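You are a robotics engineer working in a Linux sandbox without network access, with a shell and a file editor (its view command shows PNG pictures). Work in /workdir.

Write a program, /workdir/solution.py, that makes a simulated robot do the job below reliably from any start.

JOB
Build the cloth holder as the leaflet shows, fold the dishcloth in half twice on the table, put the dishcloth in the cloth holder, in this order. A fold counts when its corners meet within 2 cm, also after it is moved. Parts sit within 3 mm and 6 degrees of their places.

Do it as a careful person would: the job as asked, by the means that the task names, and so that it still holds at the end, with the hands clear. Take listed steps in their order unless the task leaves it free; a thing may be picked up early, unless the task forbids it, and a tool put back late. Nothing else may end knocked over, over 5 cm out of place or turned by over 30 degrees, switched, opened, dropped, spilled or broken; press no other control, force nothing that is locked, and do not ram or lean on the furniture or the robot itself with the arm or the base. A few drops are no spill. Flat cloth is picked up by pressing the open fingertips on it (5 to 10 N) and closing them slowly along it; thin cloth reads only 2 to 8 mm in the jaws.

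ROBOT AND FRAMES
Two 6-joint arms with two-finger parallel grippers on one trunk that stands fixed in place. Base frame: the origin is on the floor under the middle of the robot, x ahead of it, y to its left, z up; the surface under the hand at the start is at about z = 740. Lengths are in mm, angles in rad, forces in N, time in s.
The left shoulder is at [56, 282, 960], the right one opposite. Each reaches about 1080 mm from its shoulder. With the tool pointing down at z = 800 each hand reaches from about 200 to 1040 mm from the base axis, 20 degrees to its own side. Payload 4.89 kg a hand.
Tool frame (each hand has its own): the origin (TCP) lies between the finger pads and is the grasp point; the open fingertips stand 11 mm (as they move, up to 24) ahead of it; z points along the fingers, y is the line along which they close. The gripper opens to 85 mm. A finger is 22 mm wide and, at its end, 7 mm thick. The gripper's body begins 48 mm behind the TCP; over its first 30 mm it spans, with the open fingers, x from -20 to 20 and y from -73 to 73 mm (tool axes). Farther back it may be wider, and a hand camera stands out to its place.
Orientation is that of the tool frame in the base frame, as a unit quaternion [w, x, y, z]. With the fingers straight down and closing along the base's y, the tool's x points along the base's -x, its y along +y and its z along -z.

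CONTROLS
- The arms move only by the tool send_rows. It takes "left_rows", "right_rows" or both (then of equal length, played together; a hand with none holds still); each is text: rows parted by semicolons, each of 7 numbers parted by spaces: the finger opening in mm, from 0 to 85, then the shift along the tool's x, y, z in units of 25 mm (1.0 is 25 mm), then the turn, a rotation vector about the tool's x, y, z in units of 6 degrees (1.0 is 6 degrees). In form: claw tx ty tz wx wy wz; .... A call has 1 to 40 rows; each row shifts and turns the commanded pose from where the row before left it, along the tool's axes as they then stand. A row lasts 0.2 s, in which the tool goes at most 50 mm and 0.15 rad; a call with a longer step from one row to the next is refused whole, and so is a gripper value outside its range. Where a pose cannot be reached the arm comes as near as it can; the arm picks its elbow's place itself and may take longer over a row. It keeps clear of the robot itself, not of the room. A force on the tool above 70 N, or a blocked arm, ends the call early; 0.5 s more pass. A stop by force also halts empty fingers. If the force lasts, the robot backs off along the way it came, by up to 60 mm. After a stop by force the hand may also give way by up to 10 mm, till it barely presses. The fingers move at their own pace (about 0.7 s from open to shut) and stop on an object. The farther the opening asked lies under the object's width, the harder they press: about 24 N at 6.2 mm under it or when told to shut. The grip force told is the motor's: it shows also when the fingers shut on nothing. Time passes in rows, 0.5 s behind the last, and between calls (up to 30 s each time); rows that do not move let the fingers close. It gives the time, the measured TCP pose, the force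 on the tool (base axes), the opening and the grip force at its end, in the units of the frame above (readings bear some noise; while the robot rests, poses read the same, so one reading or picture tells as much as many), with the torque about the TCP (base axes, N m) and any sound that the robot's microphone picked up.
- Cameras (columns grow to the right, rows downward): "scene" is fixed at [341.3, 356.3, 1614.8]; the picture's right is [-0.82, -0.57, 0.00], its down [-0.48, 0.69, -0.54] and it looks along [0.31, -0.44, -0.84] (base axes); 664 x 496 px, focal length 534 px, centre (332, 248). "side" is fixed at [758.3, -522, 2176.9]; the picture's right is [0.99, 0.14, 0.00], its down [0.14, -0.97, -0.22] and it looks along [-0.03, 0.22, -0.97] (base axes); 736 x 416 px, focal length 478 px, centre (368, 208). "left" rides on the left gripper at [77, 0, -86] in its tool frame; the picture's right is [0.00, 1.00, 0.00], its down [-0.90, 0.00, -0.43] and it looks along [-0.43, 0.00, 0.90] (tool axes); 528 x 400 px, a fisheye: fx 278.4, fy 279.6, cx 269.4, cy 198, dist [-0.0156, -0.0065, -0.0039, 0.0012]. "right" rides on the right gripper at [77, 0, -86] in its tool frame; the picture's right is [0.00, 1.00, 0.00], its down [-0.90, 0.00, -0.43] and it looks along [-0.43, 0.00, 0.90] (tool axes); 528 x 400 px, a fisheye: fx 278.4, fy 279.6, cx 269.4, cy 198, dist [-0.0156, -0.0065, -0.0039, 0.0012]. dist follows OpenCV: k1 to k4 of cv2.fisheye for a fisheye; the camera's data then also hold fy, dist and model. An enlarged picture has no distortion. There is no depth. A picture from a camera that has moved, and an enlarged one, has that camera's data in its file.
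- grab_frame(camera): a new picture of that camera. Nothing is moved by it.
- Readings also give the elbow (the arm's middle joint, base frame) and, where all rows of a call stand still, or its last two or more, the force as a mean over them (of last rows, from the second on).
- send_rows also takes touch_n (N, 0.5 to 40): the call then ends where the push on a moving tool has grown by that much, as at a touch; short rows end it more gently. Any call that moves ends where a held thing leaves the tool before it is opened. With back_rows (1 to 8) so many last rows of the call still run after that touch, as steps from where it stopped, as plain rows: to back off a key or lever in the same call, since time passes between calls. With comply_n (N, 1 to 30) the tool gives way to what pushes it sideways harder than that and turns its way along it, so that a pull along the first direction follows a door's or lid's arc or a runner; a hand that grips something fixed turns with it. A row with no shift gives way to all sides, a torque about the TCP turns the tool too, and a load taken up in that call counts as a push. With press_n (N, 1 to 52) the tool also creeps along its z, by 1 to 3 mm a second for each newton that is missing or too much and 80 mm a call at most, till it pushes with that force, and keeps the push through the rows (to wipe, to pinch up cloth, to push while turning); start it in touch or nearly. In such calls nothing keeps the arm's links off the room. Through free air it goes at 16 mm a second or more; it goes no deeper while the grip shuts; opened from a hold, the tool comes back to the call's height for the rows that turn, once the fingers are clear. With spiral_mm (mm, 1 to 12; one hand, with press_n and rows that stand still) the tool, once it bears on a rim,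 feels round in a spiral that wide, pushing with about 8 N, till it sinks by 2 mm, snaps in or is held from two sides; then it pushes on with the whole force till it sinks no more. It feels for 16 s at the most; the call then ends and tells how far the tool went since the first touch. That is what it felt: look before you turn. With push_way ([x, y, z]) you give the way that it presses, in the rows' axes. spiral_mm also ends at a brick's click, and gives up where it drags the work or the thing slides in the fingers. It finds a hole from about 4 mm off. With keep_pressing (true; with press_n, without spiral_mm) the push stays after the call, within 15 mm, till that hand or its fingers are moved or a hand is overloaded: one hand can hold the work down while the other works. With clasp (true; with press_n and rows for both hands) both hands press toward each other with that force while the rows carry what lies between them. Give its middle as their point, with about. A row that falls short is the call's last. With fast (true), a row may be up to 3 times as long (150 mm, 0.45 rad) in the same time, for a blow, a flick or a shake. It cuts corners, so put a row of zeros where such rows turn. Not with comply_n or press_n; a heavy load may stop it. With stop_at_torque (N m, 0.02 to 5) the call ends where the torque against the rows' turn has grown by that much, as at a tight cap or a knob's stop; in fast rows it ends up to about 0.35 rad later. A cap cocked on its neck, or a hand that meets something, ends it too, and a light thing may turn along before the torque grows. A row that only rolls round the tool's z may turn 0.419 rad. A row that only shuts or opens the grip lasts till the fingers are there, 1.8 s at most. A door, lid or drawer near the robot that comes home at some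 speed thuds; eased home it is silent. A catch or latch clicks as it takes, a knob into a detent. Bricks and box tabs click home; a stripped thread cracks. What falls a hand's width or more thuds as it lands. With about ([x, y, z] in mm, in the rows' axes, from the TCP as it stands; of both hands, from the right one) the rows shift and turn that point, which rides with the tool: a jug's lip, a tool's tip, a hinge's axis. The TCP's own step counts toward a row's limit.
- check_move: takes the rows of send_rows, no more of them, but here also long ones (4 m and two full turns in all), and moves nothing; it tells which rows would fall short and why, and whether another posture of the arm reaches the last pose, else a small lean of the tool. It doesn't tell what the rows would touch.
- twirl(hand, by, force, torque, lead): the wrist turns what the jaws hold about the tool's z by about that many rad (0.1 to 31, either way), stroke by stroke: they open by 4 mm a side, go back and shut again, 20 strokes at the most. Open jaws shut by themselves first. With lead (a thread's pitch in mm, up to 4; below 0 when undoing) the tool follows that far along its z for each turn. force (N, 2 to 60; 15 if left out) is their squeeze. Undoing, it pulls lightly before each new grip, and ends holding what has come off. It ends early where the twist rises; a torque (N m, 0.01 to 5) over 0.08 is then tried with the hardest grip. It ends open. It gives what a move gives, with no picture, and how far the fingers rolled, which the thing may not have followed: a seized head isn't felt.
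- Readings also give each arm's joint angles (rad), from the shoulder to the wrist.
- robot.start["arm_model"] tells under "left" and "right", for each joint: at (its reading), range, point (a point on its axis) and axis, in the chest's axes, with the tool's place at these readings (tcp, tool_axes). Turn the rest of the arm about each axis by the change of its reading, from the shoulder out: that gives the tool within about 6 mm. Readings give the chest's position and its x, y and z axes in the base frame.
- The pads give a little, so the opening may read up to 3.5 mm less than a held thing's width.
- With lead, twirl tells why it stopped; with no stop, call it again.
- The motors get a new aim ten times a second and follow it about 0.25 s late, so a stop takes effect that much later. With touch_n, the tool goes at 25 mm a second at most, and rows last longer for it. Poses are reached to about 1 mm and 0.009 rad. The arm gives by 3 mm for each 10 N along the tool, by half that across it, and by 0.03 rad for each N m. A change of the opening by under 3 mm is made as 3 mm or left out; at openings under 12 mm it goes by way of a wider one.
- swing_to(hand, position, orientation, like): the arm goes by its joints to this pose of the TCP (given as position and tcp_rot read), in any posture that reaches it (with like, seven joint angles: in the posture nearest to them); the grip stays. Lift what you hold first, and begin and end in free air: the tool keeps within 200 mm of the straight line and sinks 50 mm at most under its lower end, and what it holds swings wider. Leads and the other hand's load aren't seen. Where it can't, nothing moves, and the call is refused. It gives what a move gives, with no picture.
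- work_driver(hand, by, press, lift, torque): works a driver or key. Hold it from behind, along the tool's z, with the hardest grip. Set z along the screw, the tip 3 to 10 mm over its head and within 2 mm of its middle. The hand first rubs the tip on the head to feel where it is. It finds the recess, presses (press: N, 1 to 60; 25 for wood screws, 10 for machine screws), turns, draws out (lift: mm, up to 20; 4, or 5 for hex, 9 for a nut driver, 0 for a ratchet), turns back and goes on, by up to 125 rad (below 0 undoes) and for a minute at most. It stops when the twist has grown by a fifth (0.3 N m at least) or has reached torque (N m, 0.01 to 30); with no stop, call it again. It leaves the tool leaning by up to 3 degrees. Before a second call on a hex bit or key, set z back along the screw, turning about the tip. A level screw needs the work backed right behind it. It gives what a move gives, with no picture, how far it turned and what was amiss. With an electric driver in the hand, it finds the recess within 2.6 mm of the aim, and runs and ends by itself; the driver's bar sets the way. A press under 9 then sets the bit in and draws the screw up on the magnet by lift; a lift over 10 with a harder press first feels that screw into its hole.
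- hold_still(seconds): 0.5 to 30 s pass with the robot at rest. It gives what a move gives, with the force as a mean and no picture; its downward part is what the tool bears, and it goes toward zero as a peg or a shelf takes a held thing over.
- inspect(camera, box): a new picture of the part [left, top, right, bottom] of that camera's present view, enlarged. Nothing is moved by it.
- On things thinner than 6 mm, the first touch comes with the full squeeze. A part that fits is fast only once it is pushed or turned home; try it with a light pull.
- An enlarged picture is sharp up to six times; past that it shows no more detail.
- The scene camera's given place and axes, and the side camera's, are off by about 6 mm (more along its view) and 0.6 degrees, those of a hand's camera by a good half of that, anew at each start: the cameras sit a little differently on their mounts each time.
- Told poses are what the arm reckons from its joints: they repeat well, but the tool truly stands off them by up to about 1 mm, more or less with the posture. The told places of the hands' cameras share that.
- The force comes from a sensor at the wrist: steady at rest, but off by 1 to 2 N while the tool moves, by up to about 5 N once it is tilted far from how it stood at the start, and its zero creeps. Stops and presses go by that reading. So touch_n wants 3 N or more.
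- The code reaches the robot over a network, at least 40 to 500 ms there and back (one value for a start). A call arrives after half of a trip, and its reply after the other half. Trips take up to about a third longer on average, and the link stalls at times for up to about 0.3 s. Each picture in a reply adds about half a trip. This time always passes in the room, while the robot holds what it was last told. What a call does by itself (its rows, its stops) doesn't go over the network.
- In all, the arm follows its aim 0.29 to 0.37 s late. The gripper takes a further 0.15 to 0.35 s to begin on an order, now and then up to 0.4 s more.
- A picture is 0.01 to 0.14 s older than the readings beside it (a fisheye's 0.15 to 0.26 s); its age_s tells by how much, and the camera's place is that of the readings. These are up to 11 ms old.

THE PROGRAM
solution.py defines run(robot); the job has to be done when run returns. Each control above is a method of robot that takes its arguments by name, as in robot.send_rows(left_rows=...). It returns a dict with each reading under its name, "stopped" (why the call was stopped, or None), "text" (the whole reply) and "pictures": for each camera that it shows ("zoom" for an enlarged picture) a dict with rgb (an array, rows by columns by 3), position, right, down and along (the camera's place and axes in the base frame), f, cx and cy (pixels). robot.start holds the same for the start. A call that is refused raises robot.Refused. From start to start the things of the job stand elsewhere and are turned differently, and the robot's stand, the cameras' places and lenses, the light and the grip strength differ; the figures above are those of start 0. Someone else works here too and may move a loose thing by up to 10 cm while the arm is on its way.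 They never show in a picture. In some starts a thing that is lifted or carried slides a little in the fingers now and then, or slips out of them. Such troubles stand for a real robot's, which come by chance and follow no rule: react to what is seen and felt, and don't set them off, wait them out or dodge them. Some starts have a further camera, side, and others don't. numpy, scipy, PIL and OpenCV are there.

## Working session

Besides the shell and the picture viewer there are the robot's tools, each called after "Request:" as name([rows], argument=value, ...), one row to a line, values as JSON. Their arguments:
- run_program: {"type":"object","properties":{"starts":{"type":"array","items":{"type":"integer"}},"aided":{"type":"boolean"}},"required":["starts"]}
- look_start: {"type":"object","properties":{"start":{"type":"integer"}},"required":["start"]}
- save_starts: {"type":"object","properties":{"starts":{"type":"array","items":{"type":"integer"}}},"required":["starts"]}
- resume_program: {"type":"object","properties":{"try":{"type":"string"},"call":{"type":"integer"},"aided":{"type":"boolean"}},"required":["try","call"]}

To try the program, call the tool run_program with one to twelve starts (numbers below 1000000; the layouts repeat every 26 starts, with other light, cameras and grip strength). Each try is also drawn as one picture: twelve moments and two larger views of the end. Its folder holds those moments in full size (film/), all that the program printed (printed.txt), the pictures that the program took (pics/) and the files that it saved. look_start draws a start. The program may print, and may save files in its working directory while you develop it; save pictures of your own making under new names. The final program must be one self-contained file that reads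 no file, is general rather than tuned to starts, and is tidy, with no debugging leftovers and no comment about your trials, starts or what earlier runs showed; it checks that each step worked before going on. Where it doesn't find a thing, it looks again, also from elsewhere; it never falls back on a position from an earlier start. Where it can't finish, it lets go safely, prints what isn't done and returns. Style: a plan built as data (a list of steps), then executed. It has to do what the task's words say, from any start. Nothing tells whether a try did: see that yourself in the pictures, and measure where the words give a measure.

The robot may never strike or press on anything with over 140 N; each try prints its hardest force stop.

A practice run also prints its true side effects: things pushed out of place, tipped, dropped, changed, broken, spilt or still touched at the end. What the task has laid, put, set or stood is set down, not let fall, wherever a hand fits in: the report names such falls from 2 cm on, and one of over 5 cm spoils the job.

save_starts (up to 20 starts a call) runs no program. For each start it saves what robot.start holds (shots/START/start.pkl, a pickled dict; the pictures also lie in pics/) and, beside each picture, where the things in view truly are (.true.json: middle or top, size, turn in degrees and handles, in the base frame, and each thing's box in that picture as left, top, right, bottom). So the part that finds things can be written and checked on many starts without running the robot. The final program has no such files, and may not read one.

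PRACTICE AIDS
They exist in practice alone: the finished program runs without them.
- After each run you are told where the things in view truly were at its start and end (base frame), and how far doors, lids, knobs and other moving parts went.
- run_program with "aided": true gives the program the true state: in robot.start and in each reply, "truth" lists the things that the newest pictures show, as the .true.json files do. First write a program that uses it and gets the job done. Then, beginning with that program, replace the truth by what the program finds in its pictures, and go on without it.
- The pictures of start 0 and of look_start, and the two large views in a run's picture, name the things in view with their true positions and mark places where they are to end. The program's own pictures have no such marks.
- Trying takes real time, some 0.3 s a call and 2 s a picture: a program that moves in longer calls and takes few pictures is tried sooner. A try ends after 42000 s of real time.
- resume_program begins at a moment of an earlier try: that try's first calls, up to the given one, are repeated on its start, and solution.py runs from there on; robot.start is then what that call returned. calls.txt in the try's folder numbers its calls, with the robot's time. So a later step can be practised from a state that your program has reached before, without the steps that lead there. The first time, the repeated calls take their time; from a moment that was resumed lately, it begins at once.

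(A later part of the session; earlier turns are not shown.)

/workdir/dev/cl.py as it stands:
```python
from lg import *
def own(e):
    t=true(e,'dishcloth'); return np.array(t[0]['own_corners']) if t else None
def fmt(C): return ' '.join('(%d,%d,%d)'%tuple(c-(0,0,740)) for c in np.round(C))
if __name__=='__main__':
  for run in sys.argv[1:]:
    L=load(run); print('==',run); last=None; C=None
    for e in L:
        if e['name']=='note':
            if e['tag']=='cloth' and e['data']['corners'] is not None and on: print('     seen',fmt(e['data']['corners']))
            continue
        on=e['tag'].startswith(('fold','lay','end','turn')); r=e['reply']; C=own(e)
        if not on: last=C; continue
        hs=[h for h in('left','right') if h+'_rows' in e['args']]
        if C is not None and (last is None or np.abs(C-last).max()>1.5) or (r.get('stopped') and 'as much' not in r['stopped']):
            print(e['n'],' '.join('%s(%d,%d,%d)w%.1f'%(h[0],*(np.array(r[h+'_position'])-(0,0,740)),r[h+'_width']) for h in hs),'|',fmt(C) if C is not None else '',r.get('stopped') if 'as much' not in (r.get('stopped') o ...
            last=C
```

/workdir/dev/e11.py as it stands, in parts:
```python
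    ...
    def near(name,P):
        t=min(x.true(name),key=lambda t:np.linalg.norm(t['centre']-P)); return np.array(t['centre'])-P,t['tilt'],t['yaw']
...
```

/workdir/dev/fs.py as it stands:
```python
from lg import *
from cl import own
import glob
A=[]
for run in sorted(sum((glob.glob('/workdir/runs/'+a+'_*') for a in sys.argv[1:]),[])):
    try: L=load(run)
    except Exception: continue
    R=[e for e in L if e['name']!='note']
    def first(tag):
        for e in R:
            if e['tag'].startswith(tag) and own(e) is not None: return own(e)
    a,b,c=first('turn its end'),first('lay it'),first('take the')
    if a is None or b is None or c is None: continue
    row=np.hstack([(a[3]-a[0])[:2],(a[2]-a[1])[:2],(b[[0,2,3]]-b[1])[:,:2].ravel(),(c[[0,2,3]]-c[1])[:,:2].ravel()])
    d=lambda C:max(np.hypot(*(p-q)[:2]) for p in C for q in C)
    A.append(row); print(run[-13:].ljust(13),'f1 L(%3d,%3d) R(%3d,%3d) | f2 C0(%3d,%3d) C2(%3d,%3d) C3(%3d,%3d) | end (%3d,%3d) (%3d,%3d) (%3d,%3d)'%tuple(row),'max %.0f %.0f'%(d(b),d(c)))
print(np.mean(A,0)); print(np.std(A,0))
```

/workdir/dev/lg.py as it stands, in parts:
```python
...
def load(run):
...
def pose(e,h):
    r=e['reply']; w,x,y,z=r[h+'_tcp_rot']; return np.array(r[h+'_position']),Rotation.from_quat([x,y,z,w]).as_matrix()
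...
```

Request:
run_program(starts=[95,59,70,84,58,55,76,74], aided=true)

```text
start 95: the program ran to its end; ended at 333 s after 120 calls; force stops 0; side effects: none; picture: runs/045_start95/film.png
truly, at the start (base frame, mm): cloth holder middle [869.0, 203.0, 754.0], turned -94.0 degrees; corner post middle [712.0, -346.0, 784.0], turned -95.0 degrees; corner post middle [772.0, -352.0, 784.0], turned -95.0 degrees; corner post middle [832.0, -357.0, 784.0], turned -95.0 degrees; corner post middle [891.0, -362.0, 784.0], turned -95.0 degrees; holder rail middle [737.0, -608.0, 753.0], turned -140.0 degrees; holder rail middle [792.0, -469.0, 757.0], turned -95.0 degrees; holder rail middle [796.0, -414.0, 757.0], turned -95.0 degrees; dishcloth middle [806.0, -131.0, 743.0], its own corners [[651.0, 27.0, 743.0], [648.0, -275.0, 745.0], [952.0, -283.0, 743.0], [954.0, 19.0, 743.0]], 100% lying open; table top [995.0, -140.0, 740.0], turned 90.0 degrees; cloth holder top [869.0, 203.0, 754.0], turned -94.0 degrees; rail board middle [794.0, -439.0, 750.0], turned -95.0 degrees
truly, at the end (base frame, mm): cloth holder middle [743.0, 183.0, 754.0], turned -89.0 degrees; corner post middle [712.0, -346.0, 784.0], turned -95.0 degrees; corner post middle [772.0, -352.0, 784.0], turned -95.0 degrees; corner post middle [832.0, -357.0, 784.0], turned -95.0 degrees; corner post middle [891.0, -362.0, 784.0], turned -95.0 degrees; holder rail middle [737.0, -608.0, 753.0], turned -140.0 degrees; holder rail middle [792.0, -469.0, 757.0], turned -95.0 degrees; holder rail middle [796.0, -414.0, 757.0], turned -95.0 degrees; dishcloth middle [738.0, 181.0, 766.0], its own corners [[659.0, 121.0, 775.0], [667.0, 111.0, 757.0], [669.0, 111.0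, 763.0], [669.0, 105.0, 768.0]], 27% lying open; table top [995.0, -140.0, 740.0], turned 90.0 degrees; cloth holder top [743.0, 183.0, 754.0], turned -89.0 degrees
wall 652

start 59: the program ran to its end; ended at 364 s after 138 calls; force stops 0; side effects: none; picture: runs/045_start59/film.png
truly, at the start (base frame, mm): cloth holder middle [769.0, 314.0, 755.0], turned -68.0 degrees; corner post middle [663.0, -203.0, 784.0], turned -93.0 degrees; corner post middle [723.0, -206.0, 784.0], turned -93.0 degrees; corner post middle [783.0, -209.0, 784.0], turned -93.0 degrees; corner post middle [843.0, -211.0, 784.0], turned -93.0 degrees; holder rail middle [720.0, -462.0, 753.0], turned -152.0 degrees; holder rail middle [747.0, -322.0, 757.0], turned -93.0 degrees; holder rail middle [731.0, -247.0, 757.0], turned -98.0 degrees; dishcloth middle [755.0, 19.0, 743.0], its own corners [[601.0, 178.0, 743.0], [598.0, -124.0, 745.0], [902.0, -133.0, 743.0], [902.0, 170.0, 743.0]], 100% lying open; table top [945.0, 10.0, 740.0], turned 90.0 degrees; cloth holder top [769.0, 314.0, 755.0], turned -68.0 degrees; rail board middle [749.0, -292.0, 750.0], turned -93.0 degrees
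truly, at the end (base frame, mm): cloth holder middle [701.0, 341.0, 754.0], turned -88.0 degrees; corner post middle [663.0, -203.0, 784.0], turned -93.0 degrees; corner post middle [723.0, -206.0, 784.0], turned -93.0 degrees; corner post middle [783.0, -209.0, 784.0], turned -93.0 degrees; corner post middle [843.0, -211.0, 784.0], turned -93.0 degrees; holder rail middle [720.0, -462.0, 753.0], turned -152.0 degrees; holder rail middle [747.0, -322.0, 757.0], turned -93.0 degrees; holder rail middle [731.0, -247.0, 757.0], turned -98.0 degrees; dishcloth middle [699.0, 339.0, 767.0], its own corners [[617.0, 279.0, 774.0], [635.0, 265.0, 757.0], [632.0, 265.0, 762.0], [632.0, 260.0, 768.0]], 26% lying open; table top [945.0, 10.0, 740.0], turned 90.0 degrees; cloth holder top [701.0, 341.0, 754.0], turned -88.0 degrees
wall 809

start 70: the program ran to its end; ended at 314 s after 114 calls; force stops 0; side effects: none; picture: runs/045_start70/film.png
truly, at the start (base frame, mm): cloth holder middle [639.0, 103.0, 755.0], turned -107.0 degrees; corner post middle [555.0, -405.0, 784.0], turned -90.0 degrees; corner post middle [615.0, -405.0, 784.0], turned -90.0 degrees; corner post middle [675.0, -405.0, 784.0], turned -90.0 degrees; corner post middle [735.0, -405.0, 784.0], turned -90.0 degrees; holder rail middle [634.0, -672.0, 747.0], turned -57.0 degrees; holder rail middle [645.0, -520.0, 757.0], turned -90.0 degrees; holder rail middle [645.0, -465.0, 757.0], turned -90.0 degrees; dishcloth middle [657.0, -180.0, 743.0], its own corners [[506.0, -21.0, 743.0], [499.0, -323.0, 745.0], [801.0, -331.0, 743.0], [804.0, -30.0, 743.0]], 100% lying open; table top [845.0, -190.0, 740.0], turned 90.0 degrees; cloth holder top [639.0, 103.0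, 755.0], turned -107.0 degrees; rail board middle [645.0, -490.0, 750.0], turned -90.0 degrees
truly, at the end (base frame, mm): cloth holder middle [610.0, 140.0, 754.0], turned -91.0 degrees; corner post middle [555.0, -405.0, 784.0], turned -90.0 degrees; corner post middle [615.0, -405.0, 784.0], turned -90.0 degrees; corner post middle [675.0, -405.0, 784.0], turned -90.0 degrees; corner post middle [735.0, -405.0, 784.0], turned -90.0 degrees; holder rail middle [634.0, -672.0, 747.0], turned -57.0 degrees; holder rail middle [645.0, -520.0, 757.0], turned -90.0 degrees; holder rail middle [645.0, -465.0, 757.0], turned -90.0 degrees; dishcloth middle [609.0, 139.0, 768.0], its own corners [[528.0, 82.0, 777.0], [537.0, 78.0, 757.0], [534.0, 74.0, 762.0], [534.0, 68.0, 767.0]], 27% lying open; table top [845.0, -190.0, 740.0], turned 90.0 degrees; cloth holder top [610.0, 140.0, 754.0], turned -91.0 degrees; rail board middle [645.0, -490.0, 750.0], turned -90.0 degrees; red t-shirt middle [745.0, 517.0, 742.0], its own corners (two of the hem, then the upper outer ends) [[578.0, 285.0, 742.0], [911.0, 285.0, 742.0], [997.0, 631.0, 743.0], [492.0, 631.0, 743.0]], the middle of its top edge [745.0, 719.0, 742.0], 100% lying open
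wall 635

start 84: the program ran to its end; ended at 360 s after 135 calls; force stops 0; side effects: none; picture: runs/045_start84/film.png
truly, at the start (base frame, mm): cloth holder middle [657.0, 115.0, 754.0], turned -79.0 degrees; corner post middle [530.0, -303.0, 784.0], turned -91.0 degrees; corner post middle [590.0, -304.0, 784.0], turned -91.0 degrees; corner post middle [650.0, -305.0, 784.0], turned -91.0 degrees; corner post middle [710.0, -306.0, 784.0], turned -91.0 degrees; holder rail middle [559.0, -481.0, 757.0], turned 84.0 degrees; holder rail middle [618.0, -420.0, 757.0], turned -91.0 degrees; holder rail middle [619.0, -365.0, 757.0], turned -91.0 degrees; dishcloth middle [656.0, -79.0, 749.0], its own corners [[505.0, 72.0, 743.0], [498.0, -219.0, 745.0], [801.0, -230.0, 743.0], [803.0, 63.0, 770.0]], 100% lying open; table top [845.0, -90.0, 740.0], turned 90.0 degrees; cloth holder top [657.0, 115.0, 754.0], turned -79.0 degrees; rail board middle [619.0, -390.0, 750.0], turned -91.0 degrees; red t-shirt middle [745.0, 617.0, 742.0], its own corners (two of the hem, then the upper outer ends) [[578.0, 385.0, 742.0], [911.0, 385.0, 742.0], [997.0, 731.0, 743.0], [492.0, 731.0, 743.0]], the middle of its top edge [745.0, 819.0, 742.0], 100% lying open
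truly, at the end (base frame, mm): cloth holder middle [604.0, 239.0, 754.0], turned -93.0 degrees; corner post middle [530.0, -303.0, 784.0], turned -91.0 degrees; corner post middle [590.0, -304.0, 784.0], turned -91.0 degrees; corner post middle [650.0, -305.0, 784.0], turned -91.0 degrees; corner post middle [710.0, -306.0, 784.0], turned -91.0 degrees; holder rail middle [559.0, -481.0, 757.0], turned 84.0 degrees; holder rail middle [618.0, -420.0, 757.0], turned -91.0 degrees; holder rail middle [619.0, -365.0, 757.0], turned -91.0 degrees; dishcloth middle [598.0, 241.0, 768.0], its own corners [[513.0, 188.0, 775.0], [522.0, 187.0, 757.0], [514.0, 186.0, 762.0], [519.0, 174.0, 764.0]], 26% lying open; table top [845.0, -90.0, 740.0], turned 90.0 degrees; cloth holder top [604.0, 239.0, 754.0], turned -93.0 degrees; red t-shirt middle [745.0, 617.0, 742.0], its own corners (two of the hem, then the upper outer ends) [[578.0, 385.0, 742.0], [911.0, 385.0, 742.0], [997.0, 731.0, 743.0], [492.0, 731.0, 743.0]], the middle of its top edge [745.0, 819.0, 742.0], 100% lying open; rail board middle [619.0, -390.0, 750.0], turned -91.0 degrees
wall 828

start 58: the program ran to its end; ended at 342 s after 135 calls; force stops 0; side effects: none; picture: runs/045_start58/film.png
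truly, at the start (base frame, mm): cloth holder middle [657.0, 115.0, 754.0], turned -79.0 degrees; corner post middle [530.0, -303.0, 784.0], turned -91.0 degrees; corner post middle [590.0, -304.0, 784.0], turned -91.0 degrees; corner post middle [650.0, -305.0, 784.0], turned -91.0 degrees; corner post middle [710.0, -306.0, 784.0], turned -91.0 degrees; holder rail middle [559.0, -481.0, 757.0], turned 84.0 degrees; holder rail middle [618.0, -420.0, 757.0], turned -91.0 degrees; holder rail middle [619.0, -365.0, 757.0], turned -91.0 degrees; dishcloth middle [656.0, -79.0, 749.0], its own corners [[505.0, 72.0, 743.0], [498.0, -219.0, 745.0], [801.0, -230.0, 743.0], [803.0, 63.0, 770.0]], 100% lying open; table top [845.0, -90.0, 740.0], turned 90.0 degrees; cloth holder top [657.0, 115.0, 754.0], turned -79.0 degrees; rail board middle [619.0, -390.0, 750.0], turned -91.0 degrees
truly, at the end (base frame, mm): cloth holder middle [604.0, 233.0, 754.0], turned -92.0 degrees; corner post middle [530.0, -303.0, 784.0], turned -91.0 degrees; corner post middle [590.0, -304.0, 784.0], turned -91.0 degrees; corner post middle [650.0, -305.0, 784.0], turned -91.0 degrees; corner post middle [710.0, -306.0, 784.0], turned -91.0 degrees; holder rail middle [559.0, -481.0, 757.0], turned 84.0 degrees; holder rail middle [618.0, -420.0, 757.0], turned -91.0 degrees; holder rail middle [619.0, -365.0, 757.0], turned -91.0 degrees; dishcloth middle [601.0, 234.0, 767.0], its own corners [[518.0, 177.0, 775.0], [525.0, 168.0, 757.0], [522.0, 165.0, 763.0], [526.0, 169.0, 768.0]], 27% lying open; table top [845.0, -90.0, 740.0], turned 90.0 degrees; cloth holder top [604.0, 233.0, 754.0], turned -92.0 degrees; red t-shirt middle [745.0, 617.0, 742.0], its own corners (two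 of the hem, then the upper outer ends) [[578.0, 385.0, 742.0], [911.0, 385.0, 742.0], [997.0, 731.0, 743.0], [492.0, 731.0, 743.0]], the middle of its top edge [745.0, 819.0, 742.0], 100% lying open; rail board middle [619.0, -390.0, 750.0], turned -91.0 degrees
wall 722

start 55: the program ran to its end; ended at 374 s after 129 calls; force stops 0; side effects: none; picture: runs/045_start55/film.png
truly, at the start (base frame, mm): cloth holder middle [562.0, 319.0, 754.0], turned -105.0 degrees; corner post middle [482.0, -218.0, 784.0], turned -88.0 degrees; corner post middle [542.0, -216.0, 784.0], turned -88.0 degrees; corner post middle [602.0, -213.0, 784.0], turned -88.0 degrees; corner post middle [661.0, -211.0, 784.0], turned -88.0 degrees; holder rail middle [578.0, -384.0, 757.0], turned -88.0 degrees; holder rail middle [576.0, -329.0, 757.0], turned -88.0 degrees; holder rail middle [570.0, -259.0, 757.0], turned 86.0 degrees; dishcloth middle [606.0, 19.0, 743.0], its own corners [[451.0, 177.0, 743.0], [448.0, -125.0, 745.0], [752.0, -133.0, 743.0], [754.0, 169.0, 743.0]], 100% lying open; table top [795.0, 10.0, 740.0], turned 90.0 degrees; cloth holder top [562.0, 319.0, 754.0], turned -105.0 degrees; rail board middle [575.0, -299.0, 750.0], turned -88.0 degrees; cloth holder leaflet middle [923.0, 28.0, 873.0], turned -87.0 degrees; red t-shirt middle [695.0, 716.0, 742.0], its own corners (two of the hem, then the upper outer ends) [[528.0, 485.0, 742.0], [861.0, 485.0, 742.0], [947.0, 831.0, 743.0], [443.0, 831.0, 743.0]], the middle of its top edge [695.0, 919.0, 742.0], 100% lying open
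truly, at the end (base frame, mm): cloth holder middle [608.0, 343.0, 754.0], turned -92.0 degrees; corner post middle [482.0, -218.0, 784.0], turned -88.0 degrees; corner post middle [542.0, -216.0, 784.0], turned -88.0 degrees; corner post middle [602.0, -213.0, 784.0], turned -88.0 degrees; corner post middle [661.0, -211.0, 784.0], turned -88.0 degrees; holder rail middle [578.0, -384.0, 757.0], turned -88.0 degrees; holder rail middle [576.0, -329.0, 757.0], turned -88.0 degrees; holder rail middle [570.0, -259.0, 757.0], turned 86.0 degrees; dishcloth middle [605.0, 345.0, 767.0], its own corners [[520.0, 289.0, 774.0], [534.0, 283.0, 757.0], [531.0, 278.0, 762.0], [530.0, 272.0, 768.0]], 27% lying open; table top [795.0, 10.0, 740.0], turned 90.0 degrees; cloth holder top [608.0, 343.0, 754.0], turned -92.0 degrees; red t-shirt middle [695.0, 716.0, 742.0], its own corners (two of the hem, then the upper outer ends) [[528.0, 485.0, 742.0], [861.0, 485.0, 742.0], [947.0, 831.0, 743.0], [443.0, 831.0, 743.0]], the middle of its top edge [695.0, 919.0, 742.0], 100% lying open
wall 818

start 76: the program ran to its end; ended at 1125 s after 438 calls; force stops 0; side effects: none; picture: runs/045_start76/film.png
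truly, at the start (base frame, mm): cloth holder middle [776.0, 119.0, 754.0], turned -91.0 degrees; corner post middle [590.0, -413.0, 784.0], turned -87.0 degrees; corner post middle [650.0, -410.0, 784.0], turned -87.0 degrees; corner post middle [710.0, -407.0, 784.0], turned -87.0 degrees; corner post middle [770.0, -404.0, 784.0], turned -87.0 degrees; holder rail middle [603.0, -600.0, 757.0], turned -68.0 degrees; holder rail middle [686.0, -523.0, 757.0], turned -87.0 degrees; holder rail middle [683.0, -468.0, 757.0], turned -87.0 degrees; dishcloth middle [706.0, -181.0, 743.0], its own corners [[551.0, -22.0, 743.0], [548.0, -324.0, 745.0], [852.0, -333.0, 743.0], [854.0, -31.0, 743.0]], 100% lying open; table top [895.0, -190.0, 740.0], turned 90.0 degrees; cloth holder top [776.0, 119.0, 754.0], turned -91.0 degrees; rail board middle [684.0, -493.0, 750.0], turned -87.0 degrees
truly, at the end (base frame, mm): cloth holder middle [654.0, 145.0, 754.0], turned -88.0 degrees; corner post middle [590.0, -413.0, 784.0], turned -87.0 degrees; corner post middle [650.0, -410.0, 784.0], turned -87.0 degrees; corner post middle [710.0, -407.0, 784.0], turned -87.0 degrees; corner post middle [770.0, -404.0, 784.0], turned -87.0 degrees; holder rail middle [603.0, -600.0, 757.0], turned -68.0 degrees; holder rail middle [686.0, -523.0, 757.0], turned -87.0 degrees; holder rail middle [683.0, -468.0, 757.0], turned -87.0 degrees; dishcloth middle [575.0, -177.0, 747.0], its own corners [[646.0, -331.0, 743.0], [650.0, -34.0, 744.0], [653.0, -33.0, 752.0], [650.0, -322.0, 752.0]], 53% lying open; table top [895.0, -190.0, 740.0], turned 90.0 degrees; cloth holder top [654.0, 145.0, 754.0], turned -88.0 degrees; rail board middle [684.0, -493.0, 750.0], turned -87.0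 degrees; cloth holder leaflet middle [1064.0, -55.0, 873.0], turned -93.0 degrees
fold it in half again: the dishcloth does not come to lie smooth in its place
fold it in half again: the dishcloth does not come to lie smooth in its place
fold it in half again: the dishcloth does not come to lie smooth in its place
fold it in half again: the dishcloth does not come to lie smooth in its place
fold it in half again: the dishcloth does not come to lie smooth in its place
fold it in half again: the dishcloth does not come to lie smooth in its place
fold it in half again: the dishcloth does not come to lie smooth in its place
fold it in half again: the dishcloth does not come to lie smooth in its place
Not done: fold it in half again; turn its corners to the front right; lay it into the holder; take the hands clear
wall 2040

start 74: the program ran to its end; ended at 608 s after 247 calls; force stops 0; side effects: none; picture: runs/045_start74/film.png
truly, at the start (base frame, mm): cloth holder middle [775.0, 301.0, 754.0], turned -87.0 degrees; corner post middle [705.0, -255.0, 784.0], turned -90.0 degrees; corner post middle [765.0, -255.0, 784.0], turned -90.0 degrees; corner post middle [825.0, -255.0, 784.0], turned -90.0 degrees; corner post middle [885.0, -255.0, 784.0], turned -90.0 degrees; holder rail middle [743.0, -509.0, 754.0], turned 173.0 degrees; holder rail middle [795.0, -370.0, 757.0], turned -90.0 degrees; holder rail middle [795.0, -315.0, 757.0], turned -90.0 degrees; dishcloth middle [806.0, -31.0, 743.0], its own corners [[651.0, 127.0, 743.0], [648.0, -175.0, 745.0], [952.0, -183.0, 743.0], [954.0, 119.0, 743.0]], 100% lying open; table top [995.0, -40.0, 740.0], turned 90.0 degrees; cloth holder top [775.0, 301.0, 754.0], turned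 -87.0 degrees; rail board middle [795.0, -340.0, 750.0], turned -90.0 degrees
truly, at the end (base frame, mm): cloth holder middle [756.0, 296.0, 754.0], turned -92.0 degrees; corner post middle [705.0, -255.0, 784.0], turned -90.0 degrees; corner post middle [765.0, -255.0, 784.0], turned -90.0 degrees; corner post middle [825.0, -255.0, 784.0], turned -90.0 degrees; corner post middle [885.0, -255.0, 784.0], turned -90.0 degrees; holder rail middle [743.0, -509.0, 754.0], turned 173.0 degrees; holder rail middle [795.0, -370.0, 757.0], turned -90.0 degrees; holder rail middle [795.0, -315.0, 757.0], turned -90.0 degrees; dishcloth middle [752.0, -45.0, 746.0], its own corners [[800.0, -211.0, 743.0], [841.0, 87.0, 744.0], [838.0, 92.0, 754.0], [804.0, -199.0, 753.0]], 52% lying open; table top [995.0, -40.0, 740.0], turned 90.0 degrees; cloth holder top [756.0, 296.0, 754.0], turned -92.0 degrees
turn its end to the front: the dishcloth does not turn
turn its end to the front: the dishcloth does not turn
turn its end to the front: the dishcloth does not turn
turn its end to the front: the dishcloth does not turn
turn its end to the front: the dishcloth does not turn
turn its end to the front: the dishcloth does not turn
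turn its end to the front: the dishcloth does not turn
turn its end to the front: the dishcloth does not turn
Not done: turn its end to the front; fold it in half again; turn its corners to the front right; lay it into the holder; take the hands clear
wall 1172
```

```bash
cd /workdir/dev; python fs.py 045
```

```text
s/045_start55 f1 L( -2,-11) R( -1, -2) | f2 C0( -5,  5) C2( -2, -1) C3( -5, -8) | end (-14,  6) ( -3, -5) ( -4,-11) max 13 20
s/045_start58 f1 L(  1, -9) R(  5, -1) | f2 C0(  3,  9) C2(  2, -1) C3(  5,  4) | end ( -7,  9) ( -3, -3) (  1,  1) max 10 13
s/045_start59 f1 L(  5, -6) R(  1,  3) | f2 C0( -8, 14) C2(  0,  3) C3( -1, -2) | end (-18, 14) ( -3,  0) ( -3, -5) max 17 24
s/045_start70 f1 L( -3,-11) R(  1, -3) | f2 C0(  0,  5) C2(  2, -3) C3(  0, -8) | end ( -9,  4) ( -3, -4) ( -3,-10) max 13 15
s/045_start84 f1 L( -3,-14) R(  3, -5) | f2 C0( 11, -3) C2(  3, -4) C3( 11,-15) | end ( -9,  1) ( -8, -1) ( -3,-13) max 19 15
s/045_start95 f1 L( -3,-10) R( -1,  1) | f2 C0( -5,  9) C2( -3,  1) C3( -5, -4) | end ( -8, 10) (  2,  0) (  2, -6) max 13 19
[ -0.8 -10.2   1.3  -1.2  -0.7   6.5   0.3  -0.8   0.8  -5.5 -10.8   7.3  -3.   -2.2  -1.7  -7.3]
[3.  2.4 2.1 2.6 6.3 5.2 2.2 2.3 5.7 5.9 3.9 4.2 2.9 2.  2.3 4.6]
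```

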